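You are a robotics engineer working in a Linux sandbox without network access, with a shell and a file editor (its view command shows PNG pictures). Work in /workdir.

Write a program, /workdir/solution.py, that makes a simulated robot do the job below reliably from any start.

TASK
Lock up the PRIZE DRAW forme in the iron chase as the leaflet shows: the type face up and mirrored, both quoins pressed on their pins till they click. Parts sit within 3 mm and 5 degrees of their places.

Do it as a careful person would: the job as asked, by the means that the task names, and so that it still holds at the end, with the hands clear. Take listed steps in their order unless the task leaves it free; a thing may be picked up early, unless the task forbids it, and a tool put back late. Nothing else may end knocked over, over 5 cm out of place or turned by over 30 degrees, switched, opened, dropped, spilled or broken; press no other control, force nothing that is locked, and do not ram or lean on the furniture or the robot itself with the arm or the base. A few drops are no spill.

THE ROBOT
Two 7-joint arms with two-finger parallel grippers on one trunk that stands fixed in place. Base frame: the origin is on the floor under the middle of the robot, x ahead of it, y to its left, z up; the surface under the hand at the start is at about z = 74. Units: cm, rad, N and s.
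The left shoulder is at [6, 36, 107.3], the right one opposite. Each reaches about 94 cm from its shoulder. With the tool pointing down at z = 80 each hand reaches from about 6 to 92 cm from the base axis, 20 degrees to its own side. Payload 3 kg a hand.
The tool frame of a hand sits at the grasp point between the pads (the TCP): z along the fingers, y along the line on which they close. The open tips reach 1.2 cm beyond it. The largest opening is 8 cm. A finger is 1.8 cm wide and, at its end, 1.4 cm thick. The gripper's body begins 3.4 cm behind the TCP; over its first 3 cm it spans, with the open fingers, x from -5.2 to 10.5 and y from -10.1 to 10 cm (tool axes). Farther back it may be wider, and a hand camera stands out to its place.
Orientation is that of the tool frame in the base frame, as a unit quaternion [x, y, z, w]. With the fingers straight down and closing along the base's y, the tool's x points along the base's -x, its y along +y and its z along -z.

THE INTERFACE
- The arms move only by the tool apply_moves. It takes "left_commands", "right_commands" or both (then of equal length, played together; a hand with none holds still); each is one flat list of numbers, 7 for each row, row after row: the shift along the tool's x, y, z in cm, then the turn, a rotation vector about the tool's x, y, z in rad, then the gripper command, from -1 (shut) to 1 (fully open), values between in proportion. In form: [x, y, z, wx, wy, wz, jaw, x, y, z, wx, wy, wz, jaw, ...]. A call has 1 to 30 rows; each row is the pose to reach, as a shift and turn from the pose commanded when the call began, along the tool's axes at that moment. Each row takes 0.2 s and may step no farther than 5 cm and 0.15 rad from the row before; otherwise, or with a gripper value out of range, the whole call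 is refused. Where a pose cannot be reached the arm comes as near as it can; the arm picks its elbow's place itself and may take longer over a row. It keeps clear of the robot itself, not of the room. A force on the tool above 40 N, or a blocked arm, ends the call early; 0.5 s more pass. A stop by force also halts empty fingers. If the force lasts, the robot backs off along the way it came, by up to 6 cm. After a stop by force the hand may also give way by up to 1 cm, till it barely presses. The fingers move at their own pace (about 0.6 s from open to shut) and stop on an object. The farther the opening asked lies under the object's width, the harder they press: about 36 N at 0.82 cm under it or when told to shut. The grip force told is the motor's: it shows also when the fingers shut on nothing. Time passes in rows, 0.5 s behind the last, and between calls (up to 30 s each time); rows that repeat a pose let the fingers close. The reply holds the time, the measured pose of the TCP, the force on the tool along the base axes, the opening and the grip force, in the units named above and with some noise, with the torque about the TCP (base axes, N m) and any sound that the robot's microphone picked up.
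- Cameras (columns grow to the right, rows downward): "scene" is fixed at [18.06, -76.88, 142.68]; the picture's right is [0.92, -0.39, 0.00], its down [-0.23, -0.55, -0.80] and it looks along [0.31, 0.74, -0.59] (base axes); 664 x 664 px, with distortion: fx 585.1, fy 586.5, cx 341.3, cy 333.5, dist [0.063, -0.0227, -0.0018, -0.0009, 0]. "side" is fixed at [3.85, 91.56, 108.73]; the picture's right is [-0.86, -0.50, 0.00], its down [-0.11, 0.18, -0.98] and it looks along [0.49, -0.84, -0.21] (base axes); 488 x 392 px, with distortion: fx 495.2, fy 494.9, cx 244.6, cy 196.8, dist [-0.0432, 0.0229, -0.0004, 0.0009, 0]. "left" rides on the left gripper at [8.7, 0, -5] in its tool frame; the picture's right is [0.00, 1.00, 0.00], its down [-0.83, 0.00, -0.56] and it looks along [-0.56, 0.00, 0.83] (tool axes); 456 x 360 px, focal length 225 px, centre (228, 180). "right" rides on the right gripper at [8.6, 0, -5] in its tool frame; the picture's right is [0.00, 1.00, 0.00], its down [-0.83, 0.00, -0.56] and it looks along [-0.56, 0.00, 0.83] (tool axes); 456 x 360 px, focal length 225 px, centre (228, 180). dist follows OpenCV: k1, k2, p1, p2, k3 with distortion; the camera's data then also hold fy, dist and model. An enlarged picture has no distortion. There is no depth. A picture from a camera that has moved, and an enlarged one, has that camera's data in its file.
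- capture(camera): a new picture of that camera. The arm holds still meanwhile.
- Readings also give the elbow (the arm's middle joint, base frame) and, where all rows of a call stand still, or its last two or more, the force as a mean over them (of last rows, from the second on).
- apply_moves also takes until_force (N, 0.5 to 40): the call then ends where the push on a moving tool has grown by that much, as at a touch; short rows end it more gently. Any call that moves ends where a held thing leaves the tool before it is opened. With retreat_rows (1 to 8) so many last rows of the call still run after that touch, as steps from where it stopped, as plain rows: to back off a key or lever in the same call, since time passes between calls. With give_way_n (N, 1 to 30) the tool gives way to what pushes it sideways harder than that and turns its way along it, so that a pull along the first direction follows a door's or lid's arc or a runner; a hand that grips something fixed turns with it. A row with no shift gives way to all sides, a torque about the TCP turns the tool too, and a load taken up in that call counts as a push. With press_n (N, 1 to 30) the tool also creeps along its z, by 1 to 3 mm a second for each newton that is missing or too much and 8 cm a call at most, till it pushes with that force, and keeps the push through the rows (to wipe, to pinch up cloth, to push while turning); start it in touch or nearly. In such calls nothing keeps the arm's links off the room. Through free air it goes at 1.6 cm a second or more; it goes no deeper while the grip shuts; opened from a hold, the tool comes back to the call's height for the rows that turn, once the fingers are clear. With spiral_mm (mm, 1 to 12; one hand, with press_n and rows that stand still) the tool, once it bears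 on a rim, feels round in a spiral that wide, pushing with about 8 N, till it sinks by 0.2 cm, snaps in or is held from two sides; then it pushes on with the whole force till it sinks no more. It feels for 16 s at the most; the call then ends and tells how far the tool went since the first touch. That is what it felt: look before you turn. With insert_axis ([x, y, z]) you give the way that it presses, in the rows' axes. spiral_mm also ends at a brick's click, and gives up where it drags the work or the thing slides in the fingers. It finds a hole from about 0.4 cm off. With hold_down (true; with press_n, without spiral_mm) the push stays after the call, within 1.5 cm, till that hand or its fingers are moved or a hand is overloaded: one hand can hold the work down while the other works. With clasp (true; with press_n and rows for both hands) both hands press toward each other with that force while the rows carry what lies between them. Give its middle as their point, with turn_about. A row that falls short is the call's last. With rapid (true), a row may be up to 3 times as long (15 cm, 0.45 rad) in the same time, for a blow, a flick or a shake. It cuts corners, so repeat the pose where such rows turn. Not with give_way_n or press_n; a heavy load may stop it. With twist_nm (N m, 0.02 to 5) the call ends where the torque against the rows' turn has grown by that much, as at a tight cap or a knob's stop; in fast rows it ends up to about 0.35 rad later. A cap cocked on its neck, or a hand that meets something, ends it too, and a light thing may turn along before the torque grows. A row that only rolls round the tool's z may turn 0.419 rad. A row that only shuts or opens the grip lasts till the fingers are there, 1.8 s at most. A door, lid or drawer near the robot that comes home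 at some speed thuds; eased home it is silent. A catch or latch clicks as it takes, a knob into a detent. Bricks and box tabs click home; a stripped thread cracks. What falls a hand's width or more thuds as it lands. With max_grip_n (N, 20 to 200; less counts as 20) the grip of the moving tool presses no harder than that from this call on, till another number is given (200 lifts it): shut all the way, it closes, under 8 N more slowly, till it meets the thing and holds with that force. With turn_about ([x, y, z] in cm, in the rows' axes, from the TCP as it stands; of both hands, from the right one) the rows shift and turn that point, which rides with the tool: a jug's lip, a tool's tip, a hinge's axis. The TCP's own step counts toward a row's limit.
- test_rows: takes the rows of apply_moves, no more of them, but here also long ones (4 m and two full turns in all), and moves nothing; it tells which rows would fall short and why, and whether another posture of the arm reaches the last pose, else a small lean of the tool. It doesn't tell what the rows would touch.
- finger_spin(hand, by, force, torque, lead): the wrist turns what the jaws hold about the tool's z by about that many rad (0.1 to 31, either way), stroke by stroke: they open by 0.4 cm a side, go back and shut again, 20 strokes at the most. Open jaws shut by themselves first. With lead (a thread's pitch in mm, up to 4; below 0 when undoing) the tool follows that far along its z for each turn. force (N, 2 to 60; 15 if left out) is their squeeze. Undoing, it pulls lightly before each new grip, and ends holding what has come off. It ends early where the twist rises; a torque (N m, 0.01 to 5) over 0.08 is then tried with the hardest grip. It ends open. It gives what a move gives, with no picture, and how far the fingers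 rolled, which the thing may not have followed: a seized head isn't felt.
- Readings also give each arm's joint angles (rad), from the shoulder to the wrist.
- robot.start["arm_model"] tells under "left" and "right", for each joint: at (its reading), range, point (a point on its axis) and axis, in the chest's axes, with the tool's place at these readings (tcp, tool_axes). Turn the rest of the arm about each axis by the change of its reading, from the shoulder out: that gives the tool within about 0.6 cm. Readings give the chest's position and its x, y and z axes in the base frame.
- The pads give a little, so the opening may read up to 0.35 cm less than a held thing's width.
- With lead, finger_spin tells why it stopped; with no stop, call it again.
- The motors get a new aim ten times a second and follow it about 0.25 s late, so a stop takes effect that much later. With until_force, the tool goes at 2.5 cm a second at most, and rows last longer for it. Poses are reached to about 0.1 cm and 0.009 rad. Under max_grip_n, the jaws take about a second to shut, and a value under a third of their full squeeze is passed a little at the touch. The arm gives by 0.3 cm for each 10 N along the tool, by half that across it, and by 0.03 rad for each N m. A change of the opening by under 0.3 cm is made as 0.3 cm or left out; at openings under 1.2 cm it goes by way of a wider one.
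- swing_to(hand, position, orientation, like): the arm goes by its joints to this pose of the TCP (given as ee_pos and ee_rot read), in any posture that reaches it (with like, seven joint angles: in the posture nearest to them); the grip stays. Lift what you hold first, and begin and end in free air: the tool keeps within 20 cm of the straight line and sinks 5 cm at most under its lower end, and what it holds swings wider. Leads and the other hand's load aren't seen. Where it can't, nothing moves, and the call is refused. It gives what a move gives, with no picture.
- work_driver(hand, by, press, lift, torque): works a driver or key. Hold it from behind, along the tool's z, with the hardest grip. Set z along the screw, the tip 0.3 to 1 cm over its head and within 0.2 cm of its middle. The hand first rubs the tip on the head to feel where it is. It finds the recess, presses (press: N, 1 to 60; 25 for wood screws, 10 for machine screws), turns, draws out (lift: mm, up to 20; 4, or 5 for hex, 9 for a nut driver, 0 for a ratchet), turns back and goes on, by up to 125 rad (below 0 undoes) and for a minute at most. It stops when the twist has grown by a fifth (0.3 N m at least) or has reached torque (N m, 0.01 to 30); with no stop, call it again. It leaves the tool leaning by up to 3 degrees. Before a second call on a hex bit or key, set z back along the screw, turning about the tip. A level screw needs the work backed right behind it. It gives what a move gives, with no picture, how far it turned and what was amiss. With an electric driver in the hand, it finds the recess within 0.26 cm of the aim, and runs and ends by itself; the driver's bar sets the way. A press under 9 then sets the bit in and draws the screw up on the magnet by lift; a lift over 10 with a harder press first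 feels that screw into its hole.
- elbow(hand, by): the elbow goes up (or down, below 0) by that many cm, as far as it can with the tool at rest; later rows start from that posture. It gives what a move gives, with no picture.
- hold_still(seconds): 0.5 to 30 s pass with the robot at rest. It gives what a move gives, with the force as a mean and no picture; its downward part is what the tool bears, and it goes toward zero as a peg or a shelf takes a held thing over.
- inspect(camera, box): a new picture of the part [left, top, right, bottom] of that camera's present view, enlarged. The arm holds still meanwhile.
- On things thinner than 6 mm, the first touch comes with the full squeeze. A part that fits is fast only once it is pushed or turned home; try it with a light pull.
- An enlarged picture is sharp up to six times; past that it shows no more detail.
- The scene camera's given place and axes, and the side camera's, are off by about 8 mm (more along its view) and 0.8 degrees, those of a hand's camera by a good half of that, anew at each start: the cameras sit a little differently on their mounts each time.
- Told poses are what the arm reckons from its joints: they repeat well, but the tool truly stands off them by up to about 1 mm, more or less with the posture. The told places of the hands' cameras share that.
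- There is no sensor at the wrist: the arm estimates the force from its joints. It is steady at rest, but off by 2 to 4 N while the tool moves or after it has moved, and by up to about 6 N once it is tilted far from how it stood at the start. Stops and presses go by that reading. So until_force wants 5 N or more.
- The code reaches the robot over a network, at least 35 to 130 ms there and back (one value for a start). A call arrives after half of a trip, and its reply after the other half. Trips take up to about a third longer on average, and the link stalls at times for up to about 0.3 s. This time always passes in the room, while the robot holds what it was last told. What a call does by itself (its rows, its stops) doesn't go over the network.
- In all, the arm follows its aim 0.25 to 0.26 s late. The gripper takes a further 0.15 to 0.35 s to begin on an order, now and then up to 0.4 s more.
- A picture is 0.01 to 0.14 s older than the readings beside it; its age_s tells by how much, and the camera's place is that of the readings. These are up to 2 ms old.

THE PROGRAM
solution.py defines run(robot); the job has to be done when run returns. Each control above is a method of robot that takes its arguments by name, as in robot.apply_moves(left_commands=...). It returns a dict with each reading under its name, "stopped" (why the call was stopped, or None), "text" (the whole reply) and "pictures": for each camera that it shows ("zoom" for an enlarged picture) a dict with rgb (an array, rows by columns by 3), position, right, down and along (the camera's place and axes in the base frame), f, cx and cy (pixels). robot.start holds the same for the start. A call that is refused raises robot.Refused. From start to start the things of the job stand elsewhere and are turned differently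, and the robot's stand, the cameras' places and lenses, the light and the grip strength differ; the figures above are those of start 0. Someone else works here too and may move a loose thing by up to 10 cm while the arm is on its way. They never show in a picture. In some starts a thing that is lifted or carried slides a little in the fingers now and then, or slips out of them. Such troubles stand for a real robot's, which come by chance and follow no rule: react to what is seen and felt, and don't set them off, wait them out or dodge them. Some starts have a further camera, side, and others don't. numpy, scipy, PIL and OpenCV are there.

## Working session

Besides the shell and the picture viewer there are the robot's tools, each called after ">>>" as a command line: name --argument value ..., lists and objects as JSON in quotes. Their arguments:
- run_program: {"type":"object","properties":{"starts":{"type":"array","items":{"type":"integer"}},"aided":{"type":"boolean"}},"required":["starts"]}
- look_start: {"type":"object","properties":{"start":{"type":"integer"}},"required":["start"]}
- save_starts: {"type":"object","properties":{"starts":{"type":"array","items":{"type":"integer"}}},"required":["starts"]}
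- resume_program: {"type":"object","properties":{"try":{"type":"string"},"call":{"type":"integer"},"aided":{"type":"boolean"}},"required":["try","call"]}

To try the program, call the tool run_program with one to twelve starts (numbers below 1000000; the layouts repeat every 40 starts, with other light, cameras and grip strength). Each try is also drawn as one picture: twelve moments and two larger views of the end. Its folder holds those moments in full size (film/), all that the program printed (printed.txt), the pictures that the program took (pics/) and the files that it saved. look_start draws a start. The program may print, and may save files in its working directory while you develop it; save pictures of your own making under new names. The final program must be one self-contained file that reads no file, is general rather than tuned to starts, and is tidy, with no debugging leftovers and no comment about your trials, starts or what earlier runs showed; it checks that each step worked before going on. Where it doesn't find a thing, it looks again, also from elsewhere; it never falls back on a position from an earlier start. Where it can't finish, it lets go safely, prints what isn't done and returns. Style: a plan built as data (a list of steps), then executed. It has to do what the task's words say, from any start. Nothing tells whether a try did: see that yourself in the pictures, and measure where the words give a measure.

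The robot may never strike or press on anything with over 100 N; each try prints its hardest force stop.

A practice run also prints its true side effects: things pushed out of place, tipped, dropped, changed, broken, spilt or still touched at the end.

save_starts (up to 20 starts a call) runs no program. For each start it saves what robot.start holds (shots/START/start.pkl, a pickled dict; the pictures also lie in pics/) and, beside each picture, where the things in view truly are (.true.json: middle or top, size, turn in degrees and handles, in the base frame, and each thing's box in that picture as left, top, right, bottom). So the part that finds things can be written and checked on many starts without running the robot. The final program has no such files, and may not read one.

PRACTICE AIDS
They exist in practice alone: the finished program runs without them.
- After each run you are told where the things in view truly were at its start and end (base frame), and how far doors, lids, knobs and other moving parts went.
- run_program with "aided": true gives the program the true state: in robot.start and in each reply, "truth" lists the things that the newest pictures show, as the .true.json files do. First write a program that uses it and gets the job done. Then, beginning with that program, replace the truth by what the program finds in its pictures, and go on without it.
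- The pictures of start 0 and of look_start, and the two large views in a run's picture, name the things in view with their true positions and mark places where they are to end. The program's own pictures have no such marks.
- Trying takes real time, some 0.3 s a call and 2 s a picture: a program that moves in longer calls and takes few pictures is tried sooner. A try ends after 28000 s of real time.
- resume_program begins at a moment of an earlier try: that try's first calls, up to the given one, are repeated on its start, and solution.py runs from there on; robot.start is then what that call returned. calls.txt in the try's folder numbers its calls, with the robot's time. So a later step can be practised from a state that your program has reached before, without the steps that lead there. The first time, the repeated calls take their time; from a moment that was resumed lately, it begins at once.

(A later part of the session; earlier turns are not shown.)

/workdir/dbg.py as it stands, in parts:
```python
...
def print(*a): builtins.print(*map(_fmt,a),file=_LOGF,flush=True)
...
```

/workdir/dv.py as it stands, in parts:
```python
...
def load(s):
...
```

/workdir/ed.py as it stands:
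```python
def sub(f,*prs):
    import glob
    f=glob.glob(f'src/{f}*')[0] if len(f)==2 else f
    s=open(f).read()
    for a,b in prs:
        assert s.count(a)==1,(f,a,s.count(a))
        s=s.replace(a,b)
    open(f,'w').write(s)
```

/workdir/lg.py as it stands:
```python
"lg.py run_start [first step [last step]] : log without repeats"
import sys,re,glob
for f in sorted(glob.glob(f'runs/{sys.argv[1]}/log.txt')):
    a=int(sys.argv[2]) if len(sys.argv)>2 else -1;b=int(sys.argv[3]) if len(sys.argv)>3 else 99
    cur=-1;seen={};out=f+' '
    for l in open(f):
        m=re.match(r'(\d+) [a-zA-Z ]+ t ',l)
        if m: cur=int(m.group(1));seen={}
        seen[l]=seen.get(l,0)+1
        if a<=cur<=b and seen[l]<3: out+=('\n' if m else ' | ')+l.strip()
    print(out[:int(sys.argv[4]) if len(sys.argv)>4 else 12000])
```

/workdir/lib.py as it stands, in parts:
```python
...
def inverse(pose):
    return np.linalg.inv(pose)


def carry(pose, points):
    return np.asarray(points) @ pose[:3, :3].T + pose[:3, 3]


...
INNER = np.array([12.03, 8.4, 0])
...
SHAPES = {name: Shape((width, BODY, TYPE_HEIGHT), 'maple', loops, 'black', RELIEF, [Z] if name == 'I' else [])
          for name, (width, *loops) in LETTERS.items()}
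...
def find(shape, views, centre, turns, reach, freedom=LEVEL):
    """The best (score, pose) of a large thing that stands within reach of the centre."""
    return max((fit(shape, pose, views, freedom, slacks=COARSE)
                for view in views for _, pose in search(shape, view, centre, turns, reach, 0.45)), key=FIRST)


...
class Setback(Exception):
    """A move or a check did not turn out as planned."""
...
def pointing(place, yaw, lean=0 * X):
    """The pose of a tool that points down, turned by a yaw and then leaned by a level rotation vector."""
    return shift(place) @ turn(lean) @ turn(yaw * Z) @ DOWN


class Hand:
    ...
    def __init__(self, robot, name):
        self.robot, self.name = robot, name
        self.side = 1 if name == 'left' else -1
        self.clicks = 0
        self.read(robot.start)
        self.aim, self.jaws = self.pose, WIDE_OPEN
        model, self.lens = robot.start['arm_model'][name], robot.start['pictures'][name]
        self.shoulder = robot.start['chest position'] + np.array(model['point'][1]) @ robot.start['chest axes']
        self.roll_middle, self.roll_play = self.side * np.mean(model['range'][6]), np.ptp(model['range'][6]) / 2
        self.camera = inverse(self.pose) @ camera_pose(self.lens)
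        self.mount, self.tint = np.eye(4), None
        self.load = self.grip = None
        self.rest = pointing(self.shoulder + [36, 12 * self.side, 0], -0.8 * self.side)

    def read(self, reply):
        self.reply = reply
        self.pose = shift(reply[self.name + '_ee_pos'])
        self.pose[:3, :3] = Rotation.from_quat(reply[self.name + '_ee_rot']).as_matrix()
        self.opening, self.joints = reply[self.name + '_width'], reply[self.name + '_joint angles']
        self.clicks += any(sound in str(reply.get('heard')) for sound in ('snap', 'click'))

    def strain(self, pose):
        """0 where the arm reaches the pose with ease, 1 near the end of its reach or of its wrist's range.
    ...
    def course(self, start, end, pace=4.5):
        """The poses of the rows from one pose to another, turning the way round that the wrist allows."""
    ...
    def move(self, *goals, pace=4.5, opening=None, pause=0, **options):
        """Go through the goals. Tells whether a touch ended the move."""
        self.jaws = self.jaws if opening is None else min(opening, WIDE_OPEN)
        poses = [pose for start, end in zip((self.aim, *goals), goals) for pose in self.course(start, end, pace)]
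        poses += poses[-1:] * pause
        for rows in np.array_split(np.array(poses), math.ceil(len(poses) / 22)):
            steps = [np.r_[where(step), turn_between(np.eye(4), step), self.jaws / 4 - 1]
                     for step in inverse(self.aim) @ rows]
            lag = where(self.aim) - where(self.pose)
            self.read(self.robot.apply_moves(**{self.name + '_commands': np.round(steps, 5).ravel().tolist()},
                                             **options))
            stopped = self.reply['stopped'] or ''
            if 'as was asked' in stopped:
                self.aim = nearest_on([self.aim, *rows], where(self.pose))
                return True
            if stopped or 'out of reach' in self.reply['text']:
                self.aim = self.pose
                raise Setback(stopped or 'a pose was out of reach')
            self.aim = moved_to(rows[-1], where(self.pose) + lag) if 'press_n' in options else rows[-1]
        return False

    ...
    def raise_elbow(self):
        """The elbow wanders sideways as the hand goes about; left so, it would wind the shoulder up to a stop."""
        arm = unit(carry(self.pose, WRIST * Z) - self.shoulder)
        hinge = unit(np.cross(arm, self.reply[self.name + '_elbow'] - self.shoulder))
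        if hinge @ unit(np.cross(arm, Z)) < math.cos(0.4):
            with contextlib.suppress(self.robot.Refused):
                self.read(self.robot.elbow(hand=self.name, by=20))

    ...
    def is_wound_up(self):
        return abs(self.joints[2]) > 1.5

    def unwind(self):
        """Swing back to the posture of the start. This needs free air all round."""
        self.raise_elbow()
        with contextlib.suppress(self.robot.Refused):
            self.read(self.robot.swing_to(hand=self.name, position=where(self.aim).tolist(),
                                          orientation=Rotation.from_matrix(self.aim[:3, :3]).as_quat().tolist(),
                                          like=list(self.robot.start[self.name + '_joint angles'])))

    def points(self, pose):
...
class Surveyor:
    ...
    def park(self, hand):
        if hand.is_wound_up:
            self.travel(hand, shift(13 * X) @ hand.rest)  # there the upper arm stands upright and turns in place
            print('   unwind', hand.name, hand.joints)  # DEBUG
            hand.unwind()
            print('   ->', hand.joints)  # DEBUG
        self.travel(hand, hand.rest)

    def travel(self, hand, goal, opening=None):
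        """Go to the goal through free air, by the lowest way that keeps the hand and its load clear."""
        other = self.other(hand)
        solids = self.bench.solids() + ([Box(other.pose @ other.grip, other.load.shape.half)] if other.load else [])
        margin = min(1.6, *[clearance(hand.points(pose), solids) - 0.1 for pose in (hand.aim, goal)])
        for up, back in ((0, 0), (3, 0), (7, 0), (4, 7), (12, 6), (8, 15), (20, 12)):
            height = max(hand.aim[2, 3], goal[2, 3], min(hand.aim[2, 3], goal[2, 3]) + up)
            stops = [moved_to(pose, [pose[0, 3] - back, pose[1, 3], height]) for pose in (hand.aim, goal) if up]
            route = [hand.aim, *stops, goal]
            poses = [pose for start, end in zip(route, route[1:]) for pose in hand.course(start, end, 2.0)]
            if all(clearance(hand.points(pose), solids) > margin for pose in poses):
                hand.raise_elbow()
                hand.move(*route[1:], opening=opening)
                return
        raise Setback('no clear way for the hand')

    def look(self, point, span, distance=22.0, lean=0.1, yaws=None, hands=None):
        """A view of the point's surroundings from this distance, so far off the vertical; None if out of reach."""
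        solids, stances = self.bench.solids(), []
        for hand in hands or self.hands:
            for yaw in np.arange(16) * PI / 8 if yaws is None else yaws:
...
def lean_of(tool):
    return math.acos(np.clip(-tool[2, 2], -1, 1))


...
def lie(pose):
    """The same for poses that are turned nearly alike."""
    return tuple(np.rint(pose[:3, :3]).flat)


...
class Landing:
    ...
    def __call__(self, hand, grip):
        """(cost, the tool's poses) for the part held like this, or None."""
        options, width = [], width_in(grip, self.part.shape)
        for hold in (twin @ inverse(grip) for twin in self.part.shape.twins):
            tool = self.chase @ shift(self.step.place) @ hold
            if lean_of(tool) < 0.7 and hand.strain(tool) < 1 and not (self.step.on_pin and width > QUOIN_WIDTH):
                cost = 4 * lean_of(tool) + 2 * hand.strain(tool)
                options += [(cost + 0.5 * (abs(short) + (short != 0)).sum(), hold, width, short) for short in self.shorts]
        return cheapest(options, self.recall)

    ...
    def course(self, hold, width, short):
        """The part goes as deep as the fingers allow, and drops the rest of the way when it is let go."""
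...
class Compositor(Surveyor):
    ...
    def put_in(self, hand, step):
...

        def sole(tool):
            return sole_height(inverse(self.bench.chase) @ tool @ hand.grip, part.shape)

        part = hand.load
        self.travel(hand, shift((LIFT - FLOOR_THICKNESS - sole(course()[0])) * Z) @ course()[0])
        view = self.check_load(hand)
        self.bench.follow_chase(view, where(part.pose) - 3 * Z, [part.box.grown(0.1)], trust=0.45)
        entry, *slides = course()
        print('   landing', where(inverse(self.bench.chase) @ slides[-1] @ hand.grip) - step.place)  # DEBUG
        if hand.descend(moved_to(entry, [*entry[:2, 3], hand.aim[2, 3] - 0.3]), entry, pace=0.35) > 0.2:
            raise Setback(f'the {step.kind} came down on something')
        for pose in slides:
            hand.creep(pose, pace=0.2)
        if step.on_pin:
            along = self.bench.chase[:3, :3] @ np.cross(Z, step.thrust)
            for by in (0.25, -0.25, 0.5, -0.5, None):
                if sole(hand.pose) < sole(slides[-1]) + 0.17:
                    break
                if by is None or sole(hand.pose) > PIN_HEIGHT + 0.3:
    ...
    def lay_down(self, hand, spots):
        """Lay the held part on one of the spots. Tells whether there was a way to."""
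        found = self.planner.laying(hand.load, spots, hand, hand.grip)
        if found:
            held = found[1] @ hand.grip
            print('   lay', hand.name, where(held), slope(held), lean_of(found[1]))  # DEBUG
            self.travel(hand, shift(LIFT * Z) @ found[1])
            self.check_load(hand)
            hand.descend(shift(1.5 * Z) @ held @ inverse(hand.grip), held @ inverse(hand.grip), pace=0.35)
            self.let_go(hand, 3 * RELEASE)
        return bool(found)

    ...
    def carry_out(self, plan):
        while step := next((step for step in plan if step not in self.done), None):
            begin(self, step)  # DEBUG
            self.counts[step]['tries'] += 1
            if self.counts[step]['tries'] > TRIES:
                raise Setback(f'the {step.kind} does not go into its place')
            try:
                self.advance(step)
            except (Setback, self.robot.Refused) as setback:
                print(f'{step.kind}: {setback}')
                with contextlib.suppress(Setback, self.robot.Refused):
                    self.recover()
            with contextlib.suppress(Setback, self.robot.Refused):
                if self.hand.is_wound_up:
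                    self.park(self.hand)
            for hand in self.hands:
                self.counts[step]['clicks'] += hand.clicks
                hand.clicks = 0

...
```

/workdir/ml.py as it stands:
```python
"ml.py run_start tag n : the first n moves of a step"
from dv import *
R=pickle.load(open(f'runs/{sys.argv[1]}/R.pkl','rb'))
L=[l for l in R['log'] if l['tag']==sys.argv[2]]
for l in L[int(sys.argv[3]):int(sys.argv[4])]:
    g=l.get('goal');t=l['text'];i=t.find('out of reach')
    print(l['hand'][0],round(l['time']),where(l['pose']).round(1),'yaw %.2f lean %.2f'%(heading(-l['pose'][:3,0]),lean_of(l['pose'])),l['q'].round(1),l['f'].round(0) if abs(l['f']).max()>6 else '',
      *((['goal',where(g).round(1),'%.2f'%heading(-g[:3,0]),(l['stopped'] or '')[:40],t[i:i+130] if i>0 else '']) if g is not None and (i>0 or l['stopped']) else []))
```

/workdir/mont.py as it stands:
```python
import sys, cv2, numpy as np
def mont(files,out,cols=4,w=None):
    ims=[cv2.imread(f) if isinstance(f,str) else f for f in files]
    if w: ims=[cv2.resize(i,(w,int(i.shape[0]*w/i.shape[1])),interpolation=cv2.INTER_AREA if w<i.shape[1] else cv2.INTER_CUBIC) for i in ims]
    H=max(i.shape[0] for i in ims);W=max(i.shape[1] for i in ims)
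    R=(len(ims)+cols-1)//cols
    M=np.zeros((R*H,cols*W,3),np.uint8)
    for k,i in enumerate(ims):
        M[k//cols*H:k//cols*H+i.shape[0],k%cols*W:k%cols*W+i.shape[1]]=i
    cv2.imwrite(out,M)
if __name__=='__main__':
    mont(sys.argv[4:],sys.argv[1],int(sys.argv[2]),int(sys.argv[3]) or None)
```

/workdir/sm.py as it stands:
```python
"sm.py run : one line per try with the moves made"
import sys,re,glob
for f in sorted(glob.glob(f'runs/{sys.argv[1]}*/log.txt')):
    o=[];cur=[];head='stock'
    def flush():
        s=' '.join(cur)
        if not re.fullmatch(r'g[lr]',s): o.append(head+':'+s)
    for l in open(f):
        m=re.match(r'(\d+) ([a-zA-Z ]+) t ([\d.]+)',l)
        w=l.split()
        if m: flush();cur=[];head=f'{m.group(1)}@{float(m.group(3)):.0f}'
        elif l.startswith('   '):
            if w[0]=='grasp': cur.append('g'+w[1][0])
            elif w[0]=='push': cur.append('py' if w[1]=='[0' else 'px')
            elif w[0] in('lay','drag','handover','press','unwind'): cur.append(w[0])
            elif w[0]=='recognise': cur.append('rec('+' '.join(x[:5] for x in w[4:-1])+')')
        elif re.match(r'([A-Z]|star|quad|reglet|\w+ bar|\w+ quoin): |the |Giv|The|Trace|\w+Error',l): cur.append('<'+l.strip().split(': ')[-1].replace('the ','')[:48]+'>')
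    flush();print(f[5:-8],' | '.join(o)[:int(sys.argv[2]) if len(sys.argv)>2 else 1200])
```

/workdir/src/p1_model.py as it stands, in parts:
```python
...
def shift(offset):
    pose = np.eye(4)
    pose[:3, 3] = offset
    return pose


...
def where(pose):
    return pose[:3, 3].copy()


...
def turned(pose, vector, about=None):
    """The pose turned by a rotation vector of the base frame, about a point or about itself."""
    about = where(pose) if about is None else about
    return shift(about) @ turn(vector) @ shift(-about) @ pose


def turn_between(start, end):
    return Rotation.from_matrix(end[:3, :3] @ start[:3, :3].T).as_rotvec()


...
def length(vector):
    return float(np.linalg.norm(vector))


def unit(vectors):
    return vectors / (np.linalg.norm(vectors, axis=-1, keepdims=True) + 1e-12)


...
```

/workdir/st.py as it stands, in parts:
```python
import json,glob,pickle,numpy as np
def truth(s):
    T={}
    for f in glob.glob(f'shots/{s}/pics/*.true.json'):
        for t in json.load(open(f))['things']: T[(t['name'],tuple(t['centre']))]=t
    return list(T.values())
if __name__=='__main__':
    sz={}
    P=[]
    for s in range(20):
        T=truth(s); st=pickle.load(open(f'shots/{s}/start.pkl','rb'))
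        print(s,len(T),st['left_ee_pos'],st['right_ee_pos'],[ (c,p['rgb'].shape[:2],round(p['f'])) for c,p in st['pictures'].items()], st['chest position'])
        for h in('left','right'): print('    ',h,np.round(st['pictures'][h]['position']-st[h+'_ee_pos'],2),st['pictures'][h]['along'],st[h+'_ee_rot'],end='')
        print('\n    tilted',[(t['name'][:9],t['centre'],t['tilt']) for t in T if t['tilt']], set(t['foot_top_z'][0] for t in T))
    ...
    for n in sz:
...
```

```bash
cd /workdir && python sm.py 020_start24 2500; python lg.py 020_start24 13 13 1500;  python ml.py 020_start24 13 0 26
```

```text
020_start24 stock:rec(Z 0.804 False) | 0@126:gr <long bar or something next to it was in way> rec(long bar 0.948 True) unwind gr py | 1@243:gr px | 4@343:gl lay gl | 5@408:gl px | 6@457:gl px | 7@508:gl px | 8@551:gr py | 9@594:gl <held thing left tool; commanded pose is now meas> rec(quad 0.869 True) gl px | 11@699:gl px | 12@746:gr px | 13@798:gl <a pose was out of reach> <a pose was out of reach> <a pose was out of reach> lay <a pose was out of reach> lay <a pose was out of reach> lay <a pose was out of reach> lay <a pose was out of reach> lay <a pose was out of reach> lay <a pose was out of reach> lay <a pose was out of reach> lay <a pose was out of reach> lay <a pose was out of reach> lay <a pose was out of reach> lay <a pose was out of reach> lay <a pose was out of reach> lay <a pose was out of reach> lay <a pose was out of reach> lay <a pose was out of reach> lay <a pose was out of reach> lay <a pose was out of reach> lay <a pose was out of reach> lay <a pose was out of reach> lay <a pose was out of reach> lay <a pose was out of reach> lay <a pose was out of reach> lay <a pose was out of reach> lay <a pose was out of reach> lay <a pose was out of reach> lay <a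 pose was out of reach> lay <a pose was out of reach> lay <a pose was out of reach> lay <a pose was out of reach> lay <a pose was out of reach> lay <a pose was out of reach> lay <a pose was out of reach> lay <a pose was out of reach> lay <a pose was out of reach> lay <a pose was out of reach> lay <a pose was out of reach> <D does not go into its place.> lay
runs/020_start24/log.txt 
13 D t 798.0 pic 103 | grasp left [0 0 1.16] lean 0.44 open 5.2 | hover 0.92 [0.14 0.02 -0.14] 0.474 | rival 0.761 | width -0.08 | D: a pose was out of reach | D: a pose was out of reach | lay left [49.22 31.07 76.53] 0 0 | lay left [49.22 31.07 76.53] 0 0 | Giving up: the D does not go into its place. | Not in place: D, short bar, long bar, long quoin, short quoin.
r 811 [ 42.  -48.  107.2] yaw 0.80 lean 0.00 [-0.2 -0.5 -0.1  2.6 -0.1  1.1 -1.1] 
l 816 [41.3 41.3 82.5] yaw 1.59 lean 0.45 [ 0.5  0.1 -0.5  2.7  2.6  0.1 -0.9] 
l 820 [43.8 41.1 76.9] yaw 1.58 lean 0.49 [ 0.5  0.4 -0.5  2.6  2.7  0.3 -1. ] 
l 822 [43.8 41.1 76.9] yaw 1.58 lean 0.49 [ 0.5  0.4 -0.5  2.6  2.7  0.3 -1. ] 
l 823 [43.9 41.2 81.1] yaw 1.58 lean 0.49 [ 0.5  0.2 -0.5  2.6  2.6  0.2 -1. ] 
l 829 [50.7 18.5 84.1] yaw -0.80 lean 0.25 [-0.1  0.6  0.7  2.1  2.1 -0.6 -2.6] 
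l 830 [52.1 13.4 84. ] yaw -1.32 lean 0.20 [ 0.4  0.6  0.2  1.8  2.8 -0.6 -3.6]  goal [57.6 -4.2 81.7] -3.14  out of reach, approached as far as the arm can: row 5 (row 5: joint 6, 7 at its end (1 is at the shoulder); short by 1.0 cm and 0.
l 831 [52.1 13.4 84. ] yaw -1.32 lean 0.20 [ 0.4  0.6  0.2  1.8  2.8 -0.6 -3.6] 
l 832 [52.1 13.4 84. ] yaw -1.32 lean 0.20 [ 0.4  0.6  0.2  1.8  2.8 -0.6 -3.6] 
l 833 [52.1 13.  83.8] yaw -1.38 lean 0.21 [ 0.4  0.6  0.2  1.8  2.8 -0.6 -3.7]  goal [57.6 -4.2 81.7] -3.14  out of reach, approached as far as the arm can: row 1 (row 1: joint 6, 7 at its end (1 is at the shoulder); short by 0.7 cm and 0.
l 835 [52.1 12.9 83.8] yaw -1.38 lean 0.21 [ 0.4  0.6  0.2  1.8  2.8 -0.6 -3.7] 
l 836 [52.1 12.9 83.8] yaw -1.38 lean 0.21 [ 0.4  0.6  0.2  1.8  2.8 -0.6 -3.7] 
l 837 [52.2 12.4 83.6] yaw -1.43 lean 0.21 [ 0.4  0.6  0.2  1.8  2.7 -0.6 -3.7]  goal [57.6 -4.2 81.7] -3.14  out of reach, approached as far as the arm can: row 1 (row 1: joint 6, 7 at its end (1 is at the shoulder); short by 0.7 cm and 0.
l 838 [52.2 12.4 83.6] yaw -1.43 lean 0.21 [ 0.4  0.6  0.2  1.8  2.7 -0.6 -3.7] 
l 839 [52.2 12.4 83.6] yaw -1.43 lean 0.21 [ 0.4  0.6  0.2  1.8  2.7 -0.6 -3.7] 
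l 840 [51.3 17.1 83. ] yaw -1.46 lean 0.17 [ 0.1  0.6  0.4  1.9  2.6 -0.6 -3.7]  goal [49.2 31.1 81.9] -1.57  out of reach, approached as far as the arm can: row 2 (row 2: joint 6, 7 at its end (1 is at the shoulder); short by 2.8 cm and 0.
l 841 [51.3 17.1 83. ] yaw -1.46 lean 0.17 [ 0.1  0.6  0.4  1.9  2.6 -0.6 -3.7] 
l 842 [51.3 17.1 83. ] yaw -1.46 lean 0.17 [ 0.1  0.6  0.4  1.9  2.6 -0.6 -3.7] 
l 843 [50.8 19.5 82.7] yaw -1.48 lean 0.16 [ 0.   0.6  0.5  2.   2.5 -0.6 -3.7]  goal [49.2 31.1 81.9] -1.57  out of reach, approached as far as the arm can: row 1 (row 1: joint 6, 7 at its end (1 is at the shoulder); short by 1.1 cm and 0.
l 844 [50.8 19.4 82.7] yaw -1.48 lean 0.16 [ 0.   0.6  0.5  2.   2.5 -0.6 -3.7] 
l 845 [50.8 19.4 82.7] yaw -1.48 lean 0.16 [ 0.   0.6  0.5  2.   2.5 -0.6 -3.7] 
l 847 [50.4 21.4 82.4] yaw -1.50 lean 0.13 [-0.1  0.6  0.6  2.   2.4 -0.6 -3.7]  goal [49.2 31.1 81.9] -1.57  out of reach, approached as far as the arm can: row 1 (row 1: joint 6, 7 at its end (1 is at the shoulder); short by 1.9 cm and 0.
l 848 [50.4 21.4 82.4] yaw -1.50 lean 0.14 [-0.1  0.6  0.6  2.   2.4 -0.6 -3.7] 
l 848 [50.3 21.5 82.6] yaw -1.50 lean 0.14 [-0.1  0.6  0.6  2.   2.4 -0.6 -3.7] 
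l 850 [50.1 22.5 82.5] yaw -1.51 lean 0.13 [-0.1  0.6  0.6  2.1  2.4 -0.6 -3.7]  goal [49.2 31.1 81.9] -1.57  out of reach, approached as far as the arm can: row 1 (row 1: joint 6, 7 at its end (1 is at the shoulder); short by 2.2 cm and 0.
l 851 [50.1 22.5 82.5] yaw -1.50 lean 0.13 [-0.1  0.6  0.6  2.1  2.4 -0.6 -3.7] 
```

```bash
cd /workdir && cat > e.py <<'E'
from dv import *
R=pickle.load(open('runs/020_start21/R.pkl','rb'))
L=[l for l in R['log'] if l['tag']=='9']
for l in L[7:13]:
    print(round(l['time'],1),where(l['pose']).round(2),where(l['aim']).round(2) if 'aim' in l else '',l['f'],l['w'],l['g'],l.get('kw'),l['stopped'])
print(L[10]['text'])
print(R['snap']['9']['chase'].round(3))
for k,p,s in R['snap']['10']['forme']: print(k,where(p).round(2))
E
python e.py; sed -n '/^def finger_solids/,/^$/p' src/p1_model.py src/p2_vision.py
```

```text
479.4 [47.62 10.73 77.29] [47.59 10.76 77.36] [ 3.5  1.5 -0.5] 2.23 29.4 {'pace': 0.35, 'until_force': 8} None
481.1 [47.92 11.09 77.27] [47.97 11.02 77.36] [-1.7  0.1 -0.9] 2.23 29.4 {'pace': 0.2, 'until_force': 8} stopped in row 4 (right hand): the force on the tool changed by as much as was asked; the commanded pose now lies on the row's line, as far along as the tool got
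481.9 [47.91 11.08 77.26] [47.91 11.1  77.25] [ 0.3 -0.4 -1.1] 2.23 28.6 {} None
482.7 [47.97 11.2  77.34] [47.97 11.2  77.34] [ 2.1  3.7 -0.3] 2.58 0.1 {'opening': np.float64(2.69)} stopped in row 1 (right hand): the force on the tool passed its limit at 40 N (the readings are from after the stop); the commanded pose is now the measured one
484.0 [47.9  11.09 82.61] [47.97 11.2  82.71] [ 2.2 -0.3 -2.5] 2.58 0.2 {'pace': 1.5} None
485.2 [47.97 11.11 82.64]  [ 1.5  1.8 -1.4] 2.58 0.0 None None
time: 482.7
left_ee_pos: [41.85, 47.97, 107.26]
left_ee_rot: [0.389, 0.921, 0.0, -0.001]
left_ft_force: [0.4, 0.0, -1.5]
left_mean force: [-0.15, 0.12, -1.9]
left_wrist_torque: [-0.14, 0.17, 0.11]
left_width: 7.97
left_gripper_force: 0.1
left_joint angles: [0.089, -0.565, -0.38, 2.581, -0.223, 1.107, -0.934]
left_elbow: [-4.21, 39.98, 138.1]
right_ee_pos: [47.97, 11.2, 77.34]
right_ee_rot: [-0.003, 1.0, -0.002, 0.007]
right_ft_force: [2.1, 3.7, -0.3]
right_mean force: [0.03, -0.66, 1.34]
right_wrist_torque: [-0.23, 0.33, -0.09]
right_width: 2.58
right_gripper_force: 0.1
right_joint angles: [1.403, 0.829, -0.579, 1.836, 0.675, 0.677, 0.426]
right_elbow: [15.11, -9.19, 123.59]
right joints allow a turn about the tool's z of: [1.92, -5.061]
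chest position: [-0.02, 0.01, 107.29]
chest axes: [[1.0, 0.0, 0.0], [0.0, 1.0, -0.0001], [0.0, 0.0001, 1.0]]
stops so far: 1, the hardest at 40 N
stopped in row 1 (right hand): the force on the tool passed its limit at 40 N (the readings are from after the stop); the commanded pose is now the measured one
[[ 0.003  1.     0.    50.153]
 [-1.     0.003  0.     4.134]
 [ 0.    -0.     1.    75.611]
 [ 0.     0.     0.     1.   ]]
long bar [57.63  4.12 76.4 ]
short bar [51.03 15.05 76.39]
star [54.24 12.01 76.77]
E [54.25  8.66 76.77]
Z [54.27  5.87 76.77]
I [54.27  3.5  76.77]
R [54.25  0.98 76.77]
P [54.26 -2.21 76.77]
reglet [51.14  5.04 76.39]
quad [47.91 12.84 76.39]
def finger_solids(tool, opening):
    """Each finger as its tip, its sloping shank and its root."""
    gap = opening / 2
    return [block(tool, (-wide, side * (gap + inner), low), (wide, side * (gap + outer), high))
            for side in (-1, 1) for wide, inner, outer, low, high in
            ((0.9, 0, 1.38, -0.7, 1.2), (1.0, 0.7, 2.0, -1.7, -0.7), (1.05, 1.1, 2.65, -3.4, -1.7))]
```

```bash
cd /workdir && cat > e.py <<'E'
from dv import *
import glob
S=pickle.load(open(sorted(glob.glob('shots/*/start.pkl'))[0],'rb'))
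print(np.round(S['arm_model']['left']['range'],2).tolist(),np.round(S['arm_model']['right']['range'],2).tolist())
for f in sorted(glob.glob('runs/01[789]*/R.pkl')+glob.glob('runs/020*/R.pkl')):
    R=pickle.load(open(f,'rb'));o=[]
    for h in('left','right'):
        L=[l for l in R['log'] if l['hand']==h];run=[]
        for l in L+[None]:
            if l is not None and abs(l['q'][4])>1.3: run.append(l)
            elif run:
                m=max(run,key=lambda l:abs(l['q'][4]))
                if abs(m['q'][4])>1.6:o.append(f"{h[0]}{m['tag']}:{m['q'][4]:.1f}/{m['q'][5]:.1f}x{len(run)}")
                run=[]
    print(f[5:-6],' '.join(o),'OOR',sum('out of reach' in l['text'] for l in R['log']))
    del R
E
python e.py
```

```text
[[-2.86, 2.86], [-1.73, 1.73], [-2.86, 2.86], [0.1, 3.04], [-2.86, 2.86], [-0.58, 3.12], [-3.65, 2.08]] [[-2.86, 2.86], [-1.73, 1.73], [-2.86, 2.86], [0.1, 3.04], [-2.86, 2.86], [-0.58, 3.12], [-3.65, 2.08]]
017_start10 l3:-2.3/0.5x4 r8:-1.8/0.6x4 OOR 6
017_start12  OOR 12
017_start15 l15:-1.7/0.1x4 OOR 9
017_start3 r15:-1.8/0.6x3 OOR 30
017_start7  OOR 7
018_start10 l3:-2.3/0.4x4 l8:-1.7/0.4x3 OOR 5
018_start14 l9:2.2/0.1x5 OOR 12
018_start16  OOR 6
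018_start5  OOR 6
018_start8  OOR 5
019_start17 l13:-2.0/0.1x4 OOR 3
019_start18  OOR 8
019_start19  OOR 5
019_start43 l15:-1.8/0.5x3 OOR 7
019_start9  OOR 11
020_start20  OOR 4
020_start21  OOR 10
020_start22  OOR 10
020_start23  OOR 4
020_start24 l13:2.8/-0.6x128 OOR 51
```

```bash
cd /workdir && cat > e.py <<'E'
from dv import *
import glob,re,collections
C=collections.Counter()
for f in sorted(glob.glob('runs/01[89]*/R.pkl')+glob.glob('runs/020*[0123]/R.pkl')):
    R=pickle.load(open(f,'rb'))
    for l in R['log']:
        t=l['text'];i=t.find('out of reach')
        if i>0:
            j=t.rfind('\n',0,i)
            key=re.sub(r'row \d+|[\d.]+ (cm|rad)','',t[j+1:i+170].split('\n')[0])
            C[(l['tag']=='stock','goal' in l,key)]+=1
    del R
for k,v in C.most_common(12): print(v,k)
E
python e.py
```

```text
48 (False, False, 'left hand out of reach, approached as far as the arm can: ')
36 (False, False, 'right hand out of reach, approached as far as the arm can: ')
10 (True, False, 'left hand out of reach, approached as far as the arm can: ')
1 (True, False, 'right hand out of reach, approached as far as the arm can: ')
1 (False, True, 'left hand out of reach, approached as far as the arm can:  (: joint 6 at its end (1 is at the shoulder); short by  and )')
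```

```bash
cd /workdir && rm -rf src_v6 && cp -r src src_v6 && cat > e.py <<'E'
from ed import sub
sub('p4',
("        self.clicks = 0\n        self.read(robot.start)","        self.clicks, self.is_stuck = 0, False\n        self.read(robot.start)"),
("""        self.rest = pointing(self.shoulder + [36, 12 * self.side, 0], -0.8 * self.side)
""","""        self.rest = pointing(self.shoulder + [36, 12 * self.side, 0], -0.8 * self.side)
        self.aside = shift(13 * X) @ self.rest  # there the upper arm stands upright and can turn in place
"""),
("""                self.aim = self.pose
                raise Setback(stopped or""","""                self.aim, self.is_stuck = self.pose, not stopped
                raise Setback(stopped or"""),
('''        return abs(self.joints[2]) > 1.5

    def unwind(self):
        """Swing back to the posture of the start. This needs free air all round."""
        self.raise_elbow()
        with contextlib.suppress(self.robot.Refused):
            self.read(self.robot.swing_to(hand=self.name, position=where(self.aim).tolist(),
                                          orientation=Rotation.from_matrix(self.aim[:3, :3]).as_quat().tolist(),
                                          like=list(self.robot.start[self.name + '_joint angles'])))
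''','''        return self.is_stuck or abs(self.joints[2]) > (2.2 if self.load else 1.5)

    @property
    def aloft(self):
        """The pose after a lift from the shoulder alone, which needs no play in the other joints."""
        arm = where(self.aim) - self.shoulder
        return turned(self.aim, max(0.0, math.asin(-unit(arm)[2]) - 0.1) * unit(np.cross(arm, Z)), self.shoulder)

    def swing_aside(self):
        """Swing back to the posture of the start. This needs free air all round."""
        self.raise_elbow()
        self.read(self.robot.swing_to(hand=self.name, position=where(self.aside).tolist(),
                                      orientation=Rotation.from_matrix(self.aside[:3, :3]).as_quat().tolist(),
                                      like=list(self.robot.start[self.name + '_joint angles'])))
        self.aim, self.is_stuck = self.pose if self.reply['stopped'] else self.aside, False
'''))
sub('p5',
('''        if hand.is_wound_up:
            self.travel(hand, shift(13 * X) @ hand.rest)  # there the upper arm stands upright and turns in place
            print('   unwind', hand.name, hand.joints)  # DEBUG
            hand.unwind()
            print('   ->', hand.joints)  # DEBUG
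        self.travel(hand, hand.rest)

    def travel(self, hand, goal, opening=None):
        """Go to the goal through free air, by the lowest way that keeps the hand and its load clear."""
''','''        self.travel(hand, hand.rest)

    def travel(self, hand, goal, opening=None):
        if hand.is_wound_up:
            self.unwind(hand)
        hand.raise_elbow()
        hand.move(*self.route(hand, goal), opening=opening)

    def unwind(self, hand):
        """Take an arm whose joints are running out of range as far up and aside as it goes, and untwist it there."""
        print('   unwind', hand.name, hand.joints)  # DEBUG
        for pose in (hand.aloft, hand.aside)[not hand.is_stuck:]:
            with contextlib.suppress(Setback):
                hand.raise_elbow()
                hand.move(*self.route(hand, pose))
        with contextlib.suppress(self.robot.Refused):
            hand.swing_aside()
        print('   ->', hand.joints)  # DEBUG

    def route(self, hand, goal):
        """The stops on the lowest way to the goal that keeps the hand and its load clear."""
'''),
("""                hand.raise_elbow()
                hand.move(*route[1:], opening=opening)
                return
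""","""                return route[1:]
"""))
sub('p6',
("""                cost = 4 * lean_of(tool) + 2 * hand.strain(tool)
""","""                detour = length(turn_between(hand.aim, tool)) if hand.load else 0.0
                cost = 4 * lean_of(tool) + 2 * hand.strain(tool) + 0.25 * detour
"""))
sub('p7',
("""        entry, *slides = course()
""","""        entry, *slides = course()
        if length(turn_between(hand.aim, entry)) > 1:
            raise Setback(f'the {step.kind} has to go in the other way round')
"""),
("""            held = found[1] @ hand.grip
""","""            held = found[1] @ hand.grip
            self.planner.tried[lie(held)] += 0.3
"""),
("""            with contextlib.suppress(Setback, self.robot.Refused):
                if self.hand.is_wound_up:
                    self.park(self.hand)
""",""))
E
python e.py; cat src/p1_model.py | sed -n 1,140p; grep -n "swing" fake.py
```

```text
"""Lock up the PRIZE DRAW forme in the chase.

The leaflet's steps are the list PLAN. Every thing is a box model that is fitted to the hand cameras' pictures.
Poses are 4 x 4 matrices, lengths are in cm and angles in rad.
"""
import contextlib
import functools
import itertools
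import math
import operator
from collections import Counter, defaultdict
from dataclasses import dataclass

import cv2
import numpy as np
from scipy.optimize import least_squares
from scipy.spatial.transform import Rotation

X, Y, Z = np.eye(3)
PI = math.pi
FIRST = operator.itemgetter(0)


# ---------------------------------------------------------------- geometry

def shift(offset):
    pose = np.eye(4)
    pose[:3, 3] = offset
    return pose


def turn(vector):
    pose = np.eye(4)
    pose[:3, :3] = cv2.Rodrigues(np.array(vector, float))[0]
    return pose


def inverse(pose):
    return np.linalg.inv(pose)


def carry(pose, points):
    return np.asarray(points) @ pose[:3, :3].T + pose[:3, 3]


def where(pose):
    return pose[:3, 3].copy()


def moved_to(pose, place):
    return shift(np.asarray(place) - where(pose)) @ pose


def turned(pose, vector, about=None):
    """The pose turned by a rotation vector of the base frame, about a point or about itself."""
    about = where(pose) if about is None else about
    return shift(about) @ turn(vector) @ shift(-about) @ pose


def turn_between(start, end):
    return Rotation.from_matrix(end[:3, :3] @ start[:3, :3].T).as_rotvec()


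def between(start, end, share):
    return shift(share * (where(end) - where(start))) @ turned(start, share * turn_between(start, end))


def length(vector):
    return float(np.linalg.norm(vector))


def unit(vectors):
    return vectors / (np.linalg.norm(vectors, axis=-1, keepdims=True) + 1e-12)


def largest(vectors):
    return np.maximum(np.maximum(vectors[..., 0], vectors[..., 1]), vectors[..., 2])


def heading(vector):
    return math.atan2(vector[1], vector[0])


def bearing(angle):
    return np.array([math.cos(angle), math.sin(angle), 0.0])


def wrap(angle):
    return (angle + PI) % (2 * PI) - PI


def ramp(value, zero, one):
    return np.clip((value - zero) / (one - zero), 0, 1)


def upper_axis(pose):
    """The direction, in the base frame, of the box's face that looks upward most."""
    axis = int(np.argmax(abs(pose[2, :3])))
    return pose[:3, axis] * np.sign(pose[2, axis])


def slope(pose):
    return math.acos(min(1.0, upper_axis(pose)[2]))


def levelled(pose):
    return turned(pose, unit(np.cross(upper_axis(pose), Z)) * slope(pose))


CORNERS = np.array(list(itertools.product((-1, 1), repeat=3)), float)


@dataclass(eq=False)
class Box:
    pose: np.ndarray
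    half: np.ndarray

    def distance(self, points):
        """How far the points lie outside the box; below zero inside."""
        out = abs((points - self.pose[:3, 3]) @ self.pose[:3, :3]) - self.half
        return np.sqrt(np.maximum(out, 0) ** 2 @ (X + Y + Z)) + np.minimum(largest(out), 0)

    def span(self, points, rays):
        """Where the lines points + t * rays enter and leave the box, as values of t."""
        start = (points - self.pose[:3, 3]) @ self.pose[:3, :3]
        way = rays @ self.pose[:3, :3] + 1e-9
        low, high = (-self.half - start) / way, (self.half - start) / way
        return largest(np.minimum(low, high)), -largest(-np.maximum(low, high))

    def hides(self, points, eye):
        enter, leave = self.span(points, eye - points)
        return (enter < leave) & (leave > 0) & (enter < 1)

    def top(self, points):
        """The height of the box over or under each point."""
        enter, leave = self.span(points, Z)
        return np.where(enter < leave, points[..., 2] + leave, -np.inf)

    def grown(self, by):
        return Box(self.pose, self.half + by)
```

```bash
cd /workdir && cat src/p3_bench.py
```

```text
# ---------------------------------------------------------------- what is known of the bench

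STOCK = Counter(list(SHAPES) + ['R', 'long bar', 'short bar'])
# Directions of a part that may point upward.
FACE_UP = ((0, 0, 2),)
LEANING = tuple((x, y, 2) for x, y in itertools.product((-1, 0, 1), repeat=2) if x or y)
ON_ITS_SIDE = tuple((x, y, z) for x, y in ((2, 0), (-2, 0), (0, 2), (0, -2)) for z in (0, 1)) + ((0, 0, -2),)
SURE, LIKELY = 0.55, 0.3
GRID = 4


@dataclass(eq=False)
class Part:
    """A thing of the job. Its score is 0 from the time it is handled until it has been seen again."""
    kind: str
    pose: np.ndarray
    score: float = 0.0
    views: tuple = ()
    is_gauged: bool = False

    @property
    def shape(self):
        return SHAPES[self.kind]

    @property
    def box(self):
        return Box(self.pose, self.shape.half)

    @property
    def skin(self):
        return carry(self.pose, self.shape.skin)

    @property
    def is_face_up(self):
        return max((self.pose @ twin)[2, 2] for twin in self.shape.twins) > 0.7

    @property
    def credit(self):
        """The score, discounted where the face that tells the parts apart is turned away."""
        return self.score * (1.0 if self.is_face_up or len(self.shape.twins) == 4 else 0.7)

    def off(self, pose):
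        """How far its corners are from where they would be at that pose."""
        corners = CORNERS * self.shape.half
        return min(np.linalg.norm(carry(self.pose @ twin, corners) - carry(pose, corners), axis=1).max()
                   for twin in self.shape.twins)

    def lookalikes(self, kinds):
        """What else it could be: a letter of like width, either way round, or the same part rolled over."""
        half = self.shape.half
        if self.kind in LETTERS:
            guesses = [Part(kind, self.pose @ turn(angle * Z)) for kind in kinds for angle in (0, PI)
                       if kind in LETTERS and abs(SHAPES[kind].half[0] - half[0]) < 0.25]
        else:
            guesses = [Part(self.kind, self.pose @ turn(quarter * PI / 2 * (half == half.max()))) for quarter in range(4)]
        return [guess for guess in guesses if guess.kind != self.kind or self.off(guess.pose) > 0.01]

    def clashes(self, box):
        return box.distance(carry(self.pose, 0.6 * self.shape.skin)).min() < -0.15


class Bench:
    """The chase, the stone under it, the leaflet and the parts. The origin of the stone is the middle of its top."""

    def __init__(self):
        self.chase = self.stone = self.leaflet = None
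        self.loose, self.forme = [], []

    def move_chase(self, pose):
        for part in self.forme:
            part.pose = pose @ inverse(self.chase) @ part.pose
        self.chase = pose

    def follow_chase(self, view, point, screens=(), trust=1.0):
        """The chase is loose on the stone: find where it stands now, best of all near the point.

        The parts in it steady the fit; a second fit to its walls alone keeps it from drifting against them.
        Of a small change only the share 'trust' is believed.
        """
        def fitted(pose, with_forme=True):
            forme = [Part(part.kind, pose @ inverse(self.chase) @ part.pose) for part in self.forme]
            hiding = [*screens, *[part.box.grown([-0.05, -0.05, -0.2]) for part in forme + self.loose]]
            score, pose = fit(CHASE, pose, [view], NUDGED, hiding, riders=forme * with_forme)
            return score, sunk(pose, pose[2, 3] - self.chase[2, 3], where(pose) + view.eye - point)

        score, pose = fitted(self.chase)
        if score < LIKELY:
            turns = [turned(self.chase, angle * Z) for angle in np.arange(-0.42, 0.43, 0.035)]
            elsewhere = fitted(find(CHASE, [view], where(self.chase), turns, 11)[1])
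            score, pose = elsewhere if elsewhere[0] > score + 0.25 else (score, pose)
        print('   chase', round(score, 2), where(pose) - where(self.chase), round(turn_between(self.chase, pose)[2], 4))  # DEBUG
        if score > LIKELY / 2:
            before = self.chase
            self.move_chase(pose)
            score, own = fitted(pose, with_forme=False)
            self.chase = between(pose, own, 0.4 * trust * ramp(score, LIKELY, 0.7))
            has_moved = ramp(length(carry(pose @ inverse(before), point) - point), 0.2, 0.5)
            self.move_chase(between(before, self.chase, max(trust, has_moved)))

    def table(self):
        return block(self.stone, (-70, -STONE.half[1] - 3.4, -STONE_THICKNESS - 4),
                     (STONE.half[0] + 4.8, 45, -STONE_THICKNESS))

    def slab(self):
        return block(self.stone, -STONE.half * [1, 1, 0], STONE.half * [1, 1, 0] - STONE_THICKNESS * Z)

    def stand(self):
        return block(self.leaflet, (-LEAFLET.half[0], 0, 0), (LEAFLET.half[0], LEAFLET_HEIGHT, -18))

    def supports(self, but=None):
        forme = [part.box for part in self.forme if part is not but]
        return [self.table(), self.slab()] + CHASE.solids(self.chase) + forme

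    def solids(self, but=None):
        """Everything that a hand or a carried part could hit, or that could hide something."""
        if self.leaflet is None:
            return []
        loose = [part.box for part in self.loose if part is not but]
        return self.supports(but) + CHASE.pins(self.chase) + [self.stand()] + loose

    def settle(self, part):
        """Let the part sink onto what is under its middle."""
        sole = carry(part.pose, 0.5 * part.shape.skin) * [1, 1, 0] + part.skin[:, 2].min() * Z
        part.pose = shift(-height_over(sole, self.supports()) * Z) @ part.pose

    def refit(self, part, views, slacks=FINE):
        """Fit a part to the views: as one that lies flat on what is under it, unless it plainly leans."""
        shape, reach = part.shape, part.shape.radius + 3
        supports = [box.grown([-0.2, -0.2, 0]) for box in near(self.supports(part), where(part.pose), reach)]
        others = near([self.stand()] + [each.box for each in self.loose if each is not part], where(part.pose), reach)
        screens = [box.grown([0.1, 0.1, -0.08]) for box in supports] + [box.grown(0.15) for box in others]

        def gap_under(points, boxes):
            """A box that the points reach deep into is beside them, not under them."""
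            return min([gap for box in boxes if (gap := height_over(points, [box])) > -0.7], default=np.inf)

        def lying_flat(pose):
            level = levelled(pose)
            points = carry(level, shape.skin)
            gap = gap_under(points, supports)
            middle = np.r_[level[:2, 3], points[:, 2].min()] + CORNERS * [0.45, 0.45, 0]
            if slope(pose) < 0.2 and gap < 0.7 and gap_under(middle, supports) < gap + 0.1:
                return fit(shape, sunk(level, gap, views[0].eye), views, LEVEL, screens, slacks)
            return 0.0, pose

        fits = [lying_flat(part.pose)]
        if fits[0][0] < 0.75:
            score, pose = fit(shape, part.pose, views, FREE, screens, slacks)
            rests = ramp(abs(gap_under(carry(pose, shape.skin), supports + others)), 2.0, 0.3)
            fits += [lying_flat(pose), (score * rests * (0.7 + 0.3 * ramp(slope(pose), 0.05, 0.25)), pose)]
        (part.score, part.pose), part.views = max(fits, key=FIRST), views
        return part

    def second_guess(self, part, views):
        """Take the part for a lookalike if the views, one by one, speak for that. Tells whether they do."""
        screens = [box.grown(-0.08) for box in near(self.solids(part), where(part.pose), part.shape.radius + 3)]
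        guesses = [Part(part.kind, part.pose)] + (part.lookalikes(self.unset()) if part.is_face_up else [])
        for guess in guesses:
            guess.score = sum(fit(guess.shape, guess.pose, [view], (0.3, 0.3, 0.1, 0.01, 0.01, 0.1), screens)[0]
                              / view.pixel_size(where(part.pose)) for view in views)
        best = max(guesses, key=lambda guess: guess.credit)
        print('   rival', max([guess.credit for guess in guesses[1:]], default=0) / guesses[0].credit)  # DEBUG
        part.kind, part.pose = best.kind, best.pose
        return best is not guesses[0]

    def admit(self, part):
        """Note the part as loose. If that makes one too many of its kind, the least certain other one was a mistake."""
        self.loose = [other for other in self.loose if other is not part]
        if part.kind not in self.missing():
            namesakes = [other for other in self.loose if other.kind == part.kind]
            self.loose.remove(min(namesakes, key=lambda other: other.score))
        self.loose.append(part)

    def is_there(self, part, views):
        """Do the views show the part about where it is thought to be? Where they are clear, its pose is brought up."""
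        pose, score, earlier = part.pose, part.score, part.views
        seen = self.refit(part, views).score
        if seen < SURE or slope(part.pose) > 0.01:
            part.pose, part.score = pose, score
        part.views = earlier
        return seen > LIKELY / 2

    def guesses(self, kind, views, places, ups):
        """The likeliest ways for a part of this kind to lie near the places, each of which comes with a view."""
        shape, hits, drafts = SHAPES[kind], [], []
        for place, view in places:
            if view.hints_at(shape.stuff, place):
                hits += [(*hit, view) for hit in search(shape, view, place, shape.attitudes(ups), GRID / 2)]
        supports = [box.grown([-0.4, -0.4, 0]) for box in self.supports()]
        for hint, pose, view in sorted(hits, key=lambda hit: -hit[0]):
            if hint < 0.45 or len(drafts) == (150 if shape.is_bar else 30):
                break
            gap = height_over(carry(pose, shape.skin), supports)
            part = Part(kind, sunk(pose, np.clip(gap, -3, 3), view.eye))
            alike = [other for other in drafts if length(where(other.pose) - where(part.pose)) < 0.4]
            if all(part.off(other.pose) > 0.4 for other in alike) and self.has_room_for(part):
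                part.score = hint + fit(shape, part.pose, [view], slacks=FINE[::2])[0]
                drafts.append(part)
        drafts.sort(key=lambda part: -part.score)
        return [self.refit(part, best_views(views, where(part.pose))) for part in drafts[:4 + 4 * STOCK[kind]]]

    def discover(self, views, places, enough=SURE):
        """Add the missing parts that the views plainly show near these places. Gives all guesses, the best first."""
        found = []
        places = [(place, view) for place in places for view in best_views(views, place)[:1] if view.merit(place)]
        for ups in (FACE_UP, LEANING, ON_ITS_SIDE):
            taken = self.taken()
            places = [(place, view) for place, view in places if not near(taken, place, 0.3)]
            found += [part for kind in self.missing() for part in self.guesses(kind, views, places, ups)]
            found.sort(key=lambda part: -part.credit)
            for part in found:
                if part.credit > enough and part.is_face_up and part.kind in self.missing() and self.has_room_for(part):
                    self.loose.append(part)
        return found

    def recognise(self, views, place):
        """Add the part that these close views show at the place, whatever its kind and whichever way up."""
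        found, places = [], [(place, view) for view in views]
        for kinds in (self.missing(), self.unset()):
            for ups in (FACE_UP, LEANING, ON_ITS_SIDE):
                if all(part.credit < 0.7 for part in found):
                    found += [part for kind in kinds for part in self.guesses(kind, views, places, ups)]
        part = max(found, key=lambda part: part.credit + 0.08 * (part.kind in self.missing()), default=None)
        print('   recognise', place, *([part.kind, part.score, part.is_face_up, slope(part.pose)] if part else []))  # DEBUG
        is_plain = part is not None and part.score > SURE - 0.1 * (not part.shape.is_bar)
        if is_plain:
            self.admit(part)
        return is_plain

    def taken(self):
        return [self.stand()] + [part.box for part in self.loose + self.forme]

    def has_room_for(self, part):
        return not any(map(part.clashes, near(self.taken(), where(part.pose), part.shape.radius)))

    def unset(self):
        return STOCK - Counter(part.kind for part in self.forme)

    def missing(self):
        return self.unset() - Counter(part.kind for part in self.loose)

    def places(self):
        """A grid over the stone and round it, at the height of a part's middle."""
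        return carry(self.stone, [(x, y, 0.7) for x in range(-53, 46, GRID) for y in range(-18, 28, GRID)])


def near(boxes, point, reach):
    return [box for box in boxes if box.distance(point) < reach]


def height_over(points, boxes):
    """How far the points could sink together before one of them meets a box's top."""
    return min([(points[:, 2] - box.top(points)).min() for box in boxes], default=np.inf)


def sunk(pose, by, eye):
    """The pose lowered along the line of sight, so that it stays where it is in the picture."""
    ray = where(pose) - eye
    return shift(ray * by / -ray[2]) @ pose


def best_views(views, point):
    return sorted(views, key=lambda view: -view.merit(point))[:4]
```

```bash
cd /workdir && ls shots; sed -n '/^INNER\|^WALL\|^FLOOR\|^STONE\|^CHASE/p' src/p1_model.py; cat smoke.py | head -40
```

```text
0
1
10
11
12
13
14
15
16
17
18
19
2
3
4
5
6
7
8
9
INNER = np.array([12.03, 8.4, 0])
WALL_HEIGHT, FLOOR_THICKNESS, STONE_THICKNESS = 1.5, 0.4, 1.2
CHASE = ChaseShape()
STONE = Pattern((78.0, 30.86, 0.1), 'iron', 'brown', mirror=X, margin=1.0, borders=[
"run solution.py's logic against a stand-in robot with stubbed vision"
import sys,os,pickle,numpy as np,importlib.util,time
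from fake import Fake as F0
spec=importlib.util.spec_from_file_location('sol','solution.py');M=importlib.util.module_from_spec(spec);sys.modules['sol']=M;spec.loader.exec_module(M)
class Fake(F0):
    hold={'left':0,'right':0}
    def apply_moves(s,**k):
        r=super().apply_moves(**k)
        for h in s.T: r.update({h+'_joint angles':s.start[h+'_joint angles'],h+'_elbow':s.start[h+'_elbow'],h+'_ft_force':[0,0,0],h+'_gripper_force':0,h+'_width':max(s.w[h],s.hold[h])})
        r['heard']='snap' if k.get('until_force',0)>20 else None;return r
    def elbow(s,**k): return s.apply_moves()
    swing_to=hold_still=elbow
R=Fake(5);B0=pickle.load(open('v/B5.pkl','rb'))
def stock(S):
    B=S.bench;B.chase,B.stone,B.leaflet=B0.chase,B0.stone,B0.leaflet;B.stone[2,3]=B.chase[2,3]-.4
    B.loose=[M.Part(p.kind,p.pose,p.score) for p in B0.loose];S.use(S.hands[0])
    for p in B.loose:
        a={'reglet':M.X,'short bar':M.Y,'E':M.Y,'star':2*M.Y,'long quoin':M.X}.get(p.kind)
        if a is not None and 'flip' in sys.argv: p.pose=M.levelled(p.pose)@M.turn(a*np.pi/2);B.settle(p)
M.Surveyor.take_stock=stock
_fit=M.fit
def fit(shape,pose,*a,**k): _fit(shape,pose,*a,**k);return .9,pose
M.fit=fit
_so=M.Hand.shuts_on
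def so(h,w): R.hold[h.name]=w;return _so(h,w)
M.Hand.shuts_on=so
M.dump=lambda S:0
M.run(R)
```

```bash
cd /workdir && cat > e.py <<'E'
from dv import *
import glob
for f in sorted(glob.glob('runs/01[56789]*/R.pkl')+glob.glob('runs/020*/R.pkl')):
    R=pickle.load(open(f,'rb'));s=R['snap'].get('0')
    if not s: continue
    o=[]
    for k,p,sc in s['loose']:
        d=(abs(carry(inverse(s['chase'])@p,SHAPES[k].skin))-INNER)[:,:2].max(1).min()
        if d<1.8:o.append((k,round(float(d),1)))
    print(f[5:-6],o,end=' | ')
    del R
E
python e.py
```

```text
015_start0 [] | 015_start13 [] | 015_start15 [] | 015_start2 [] | 015_start4 [] | 015_start6 [] | 016_start1 [] | 016_start11 [] | 016_start12 [] | 016_start13 [] | 016_start14 [] | 017_start10 [] | 017_start12 [] | 017_start15 [] | 017_start3 [] | 017_start7 [] | 018_start10 [] | 018_start14 [] | 018_start16 [] | 018_start5 [] | 018_start8 [] | 019_start17 [] | 019_start18 [] | 019_start19 [] | 019_start43 [] | 019_start9 [] | 020_start20 [] | 020_start21 [] | 020_start22 [] | 020_start23 [] | 020_start24 [] | 
```

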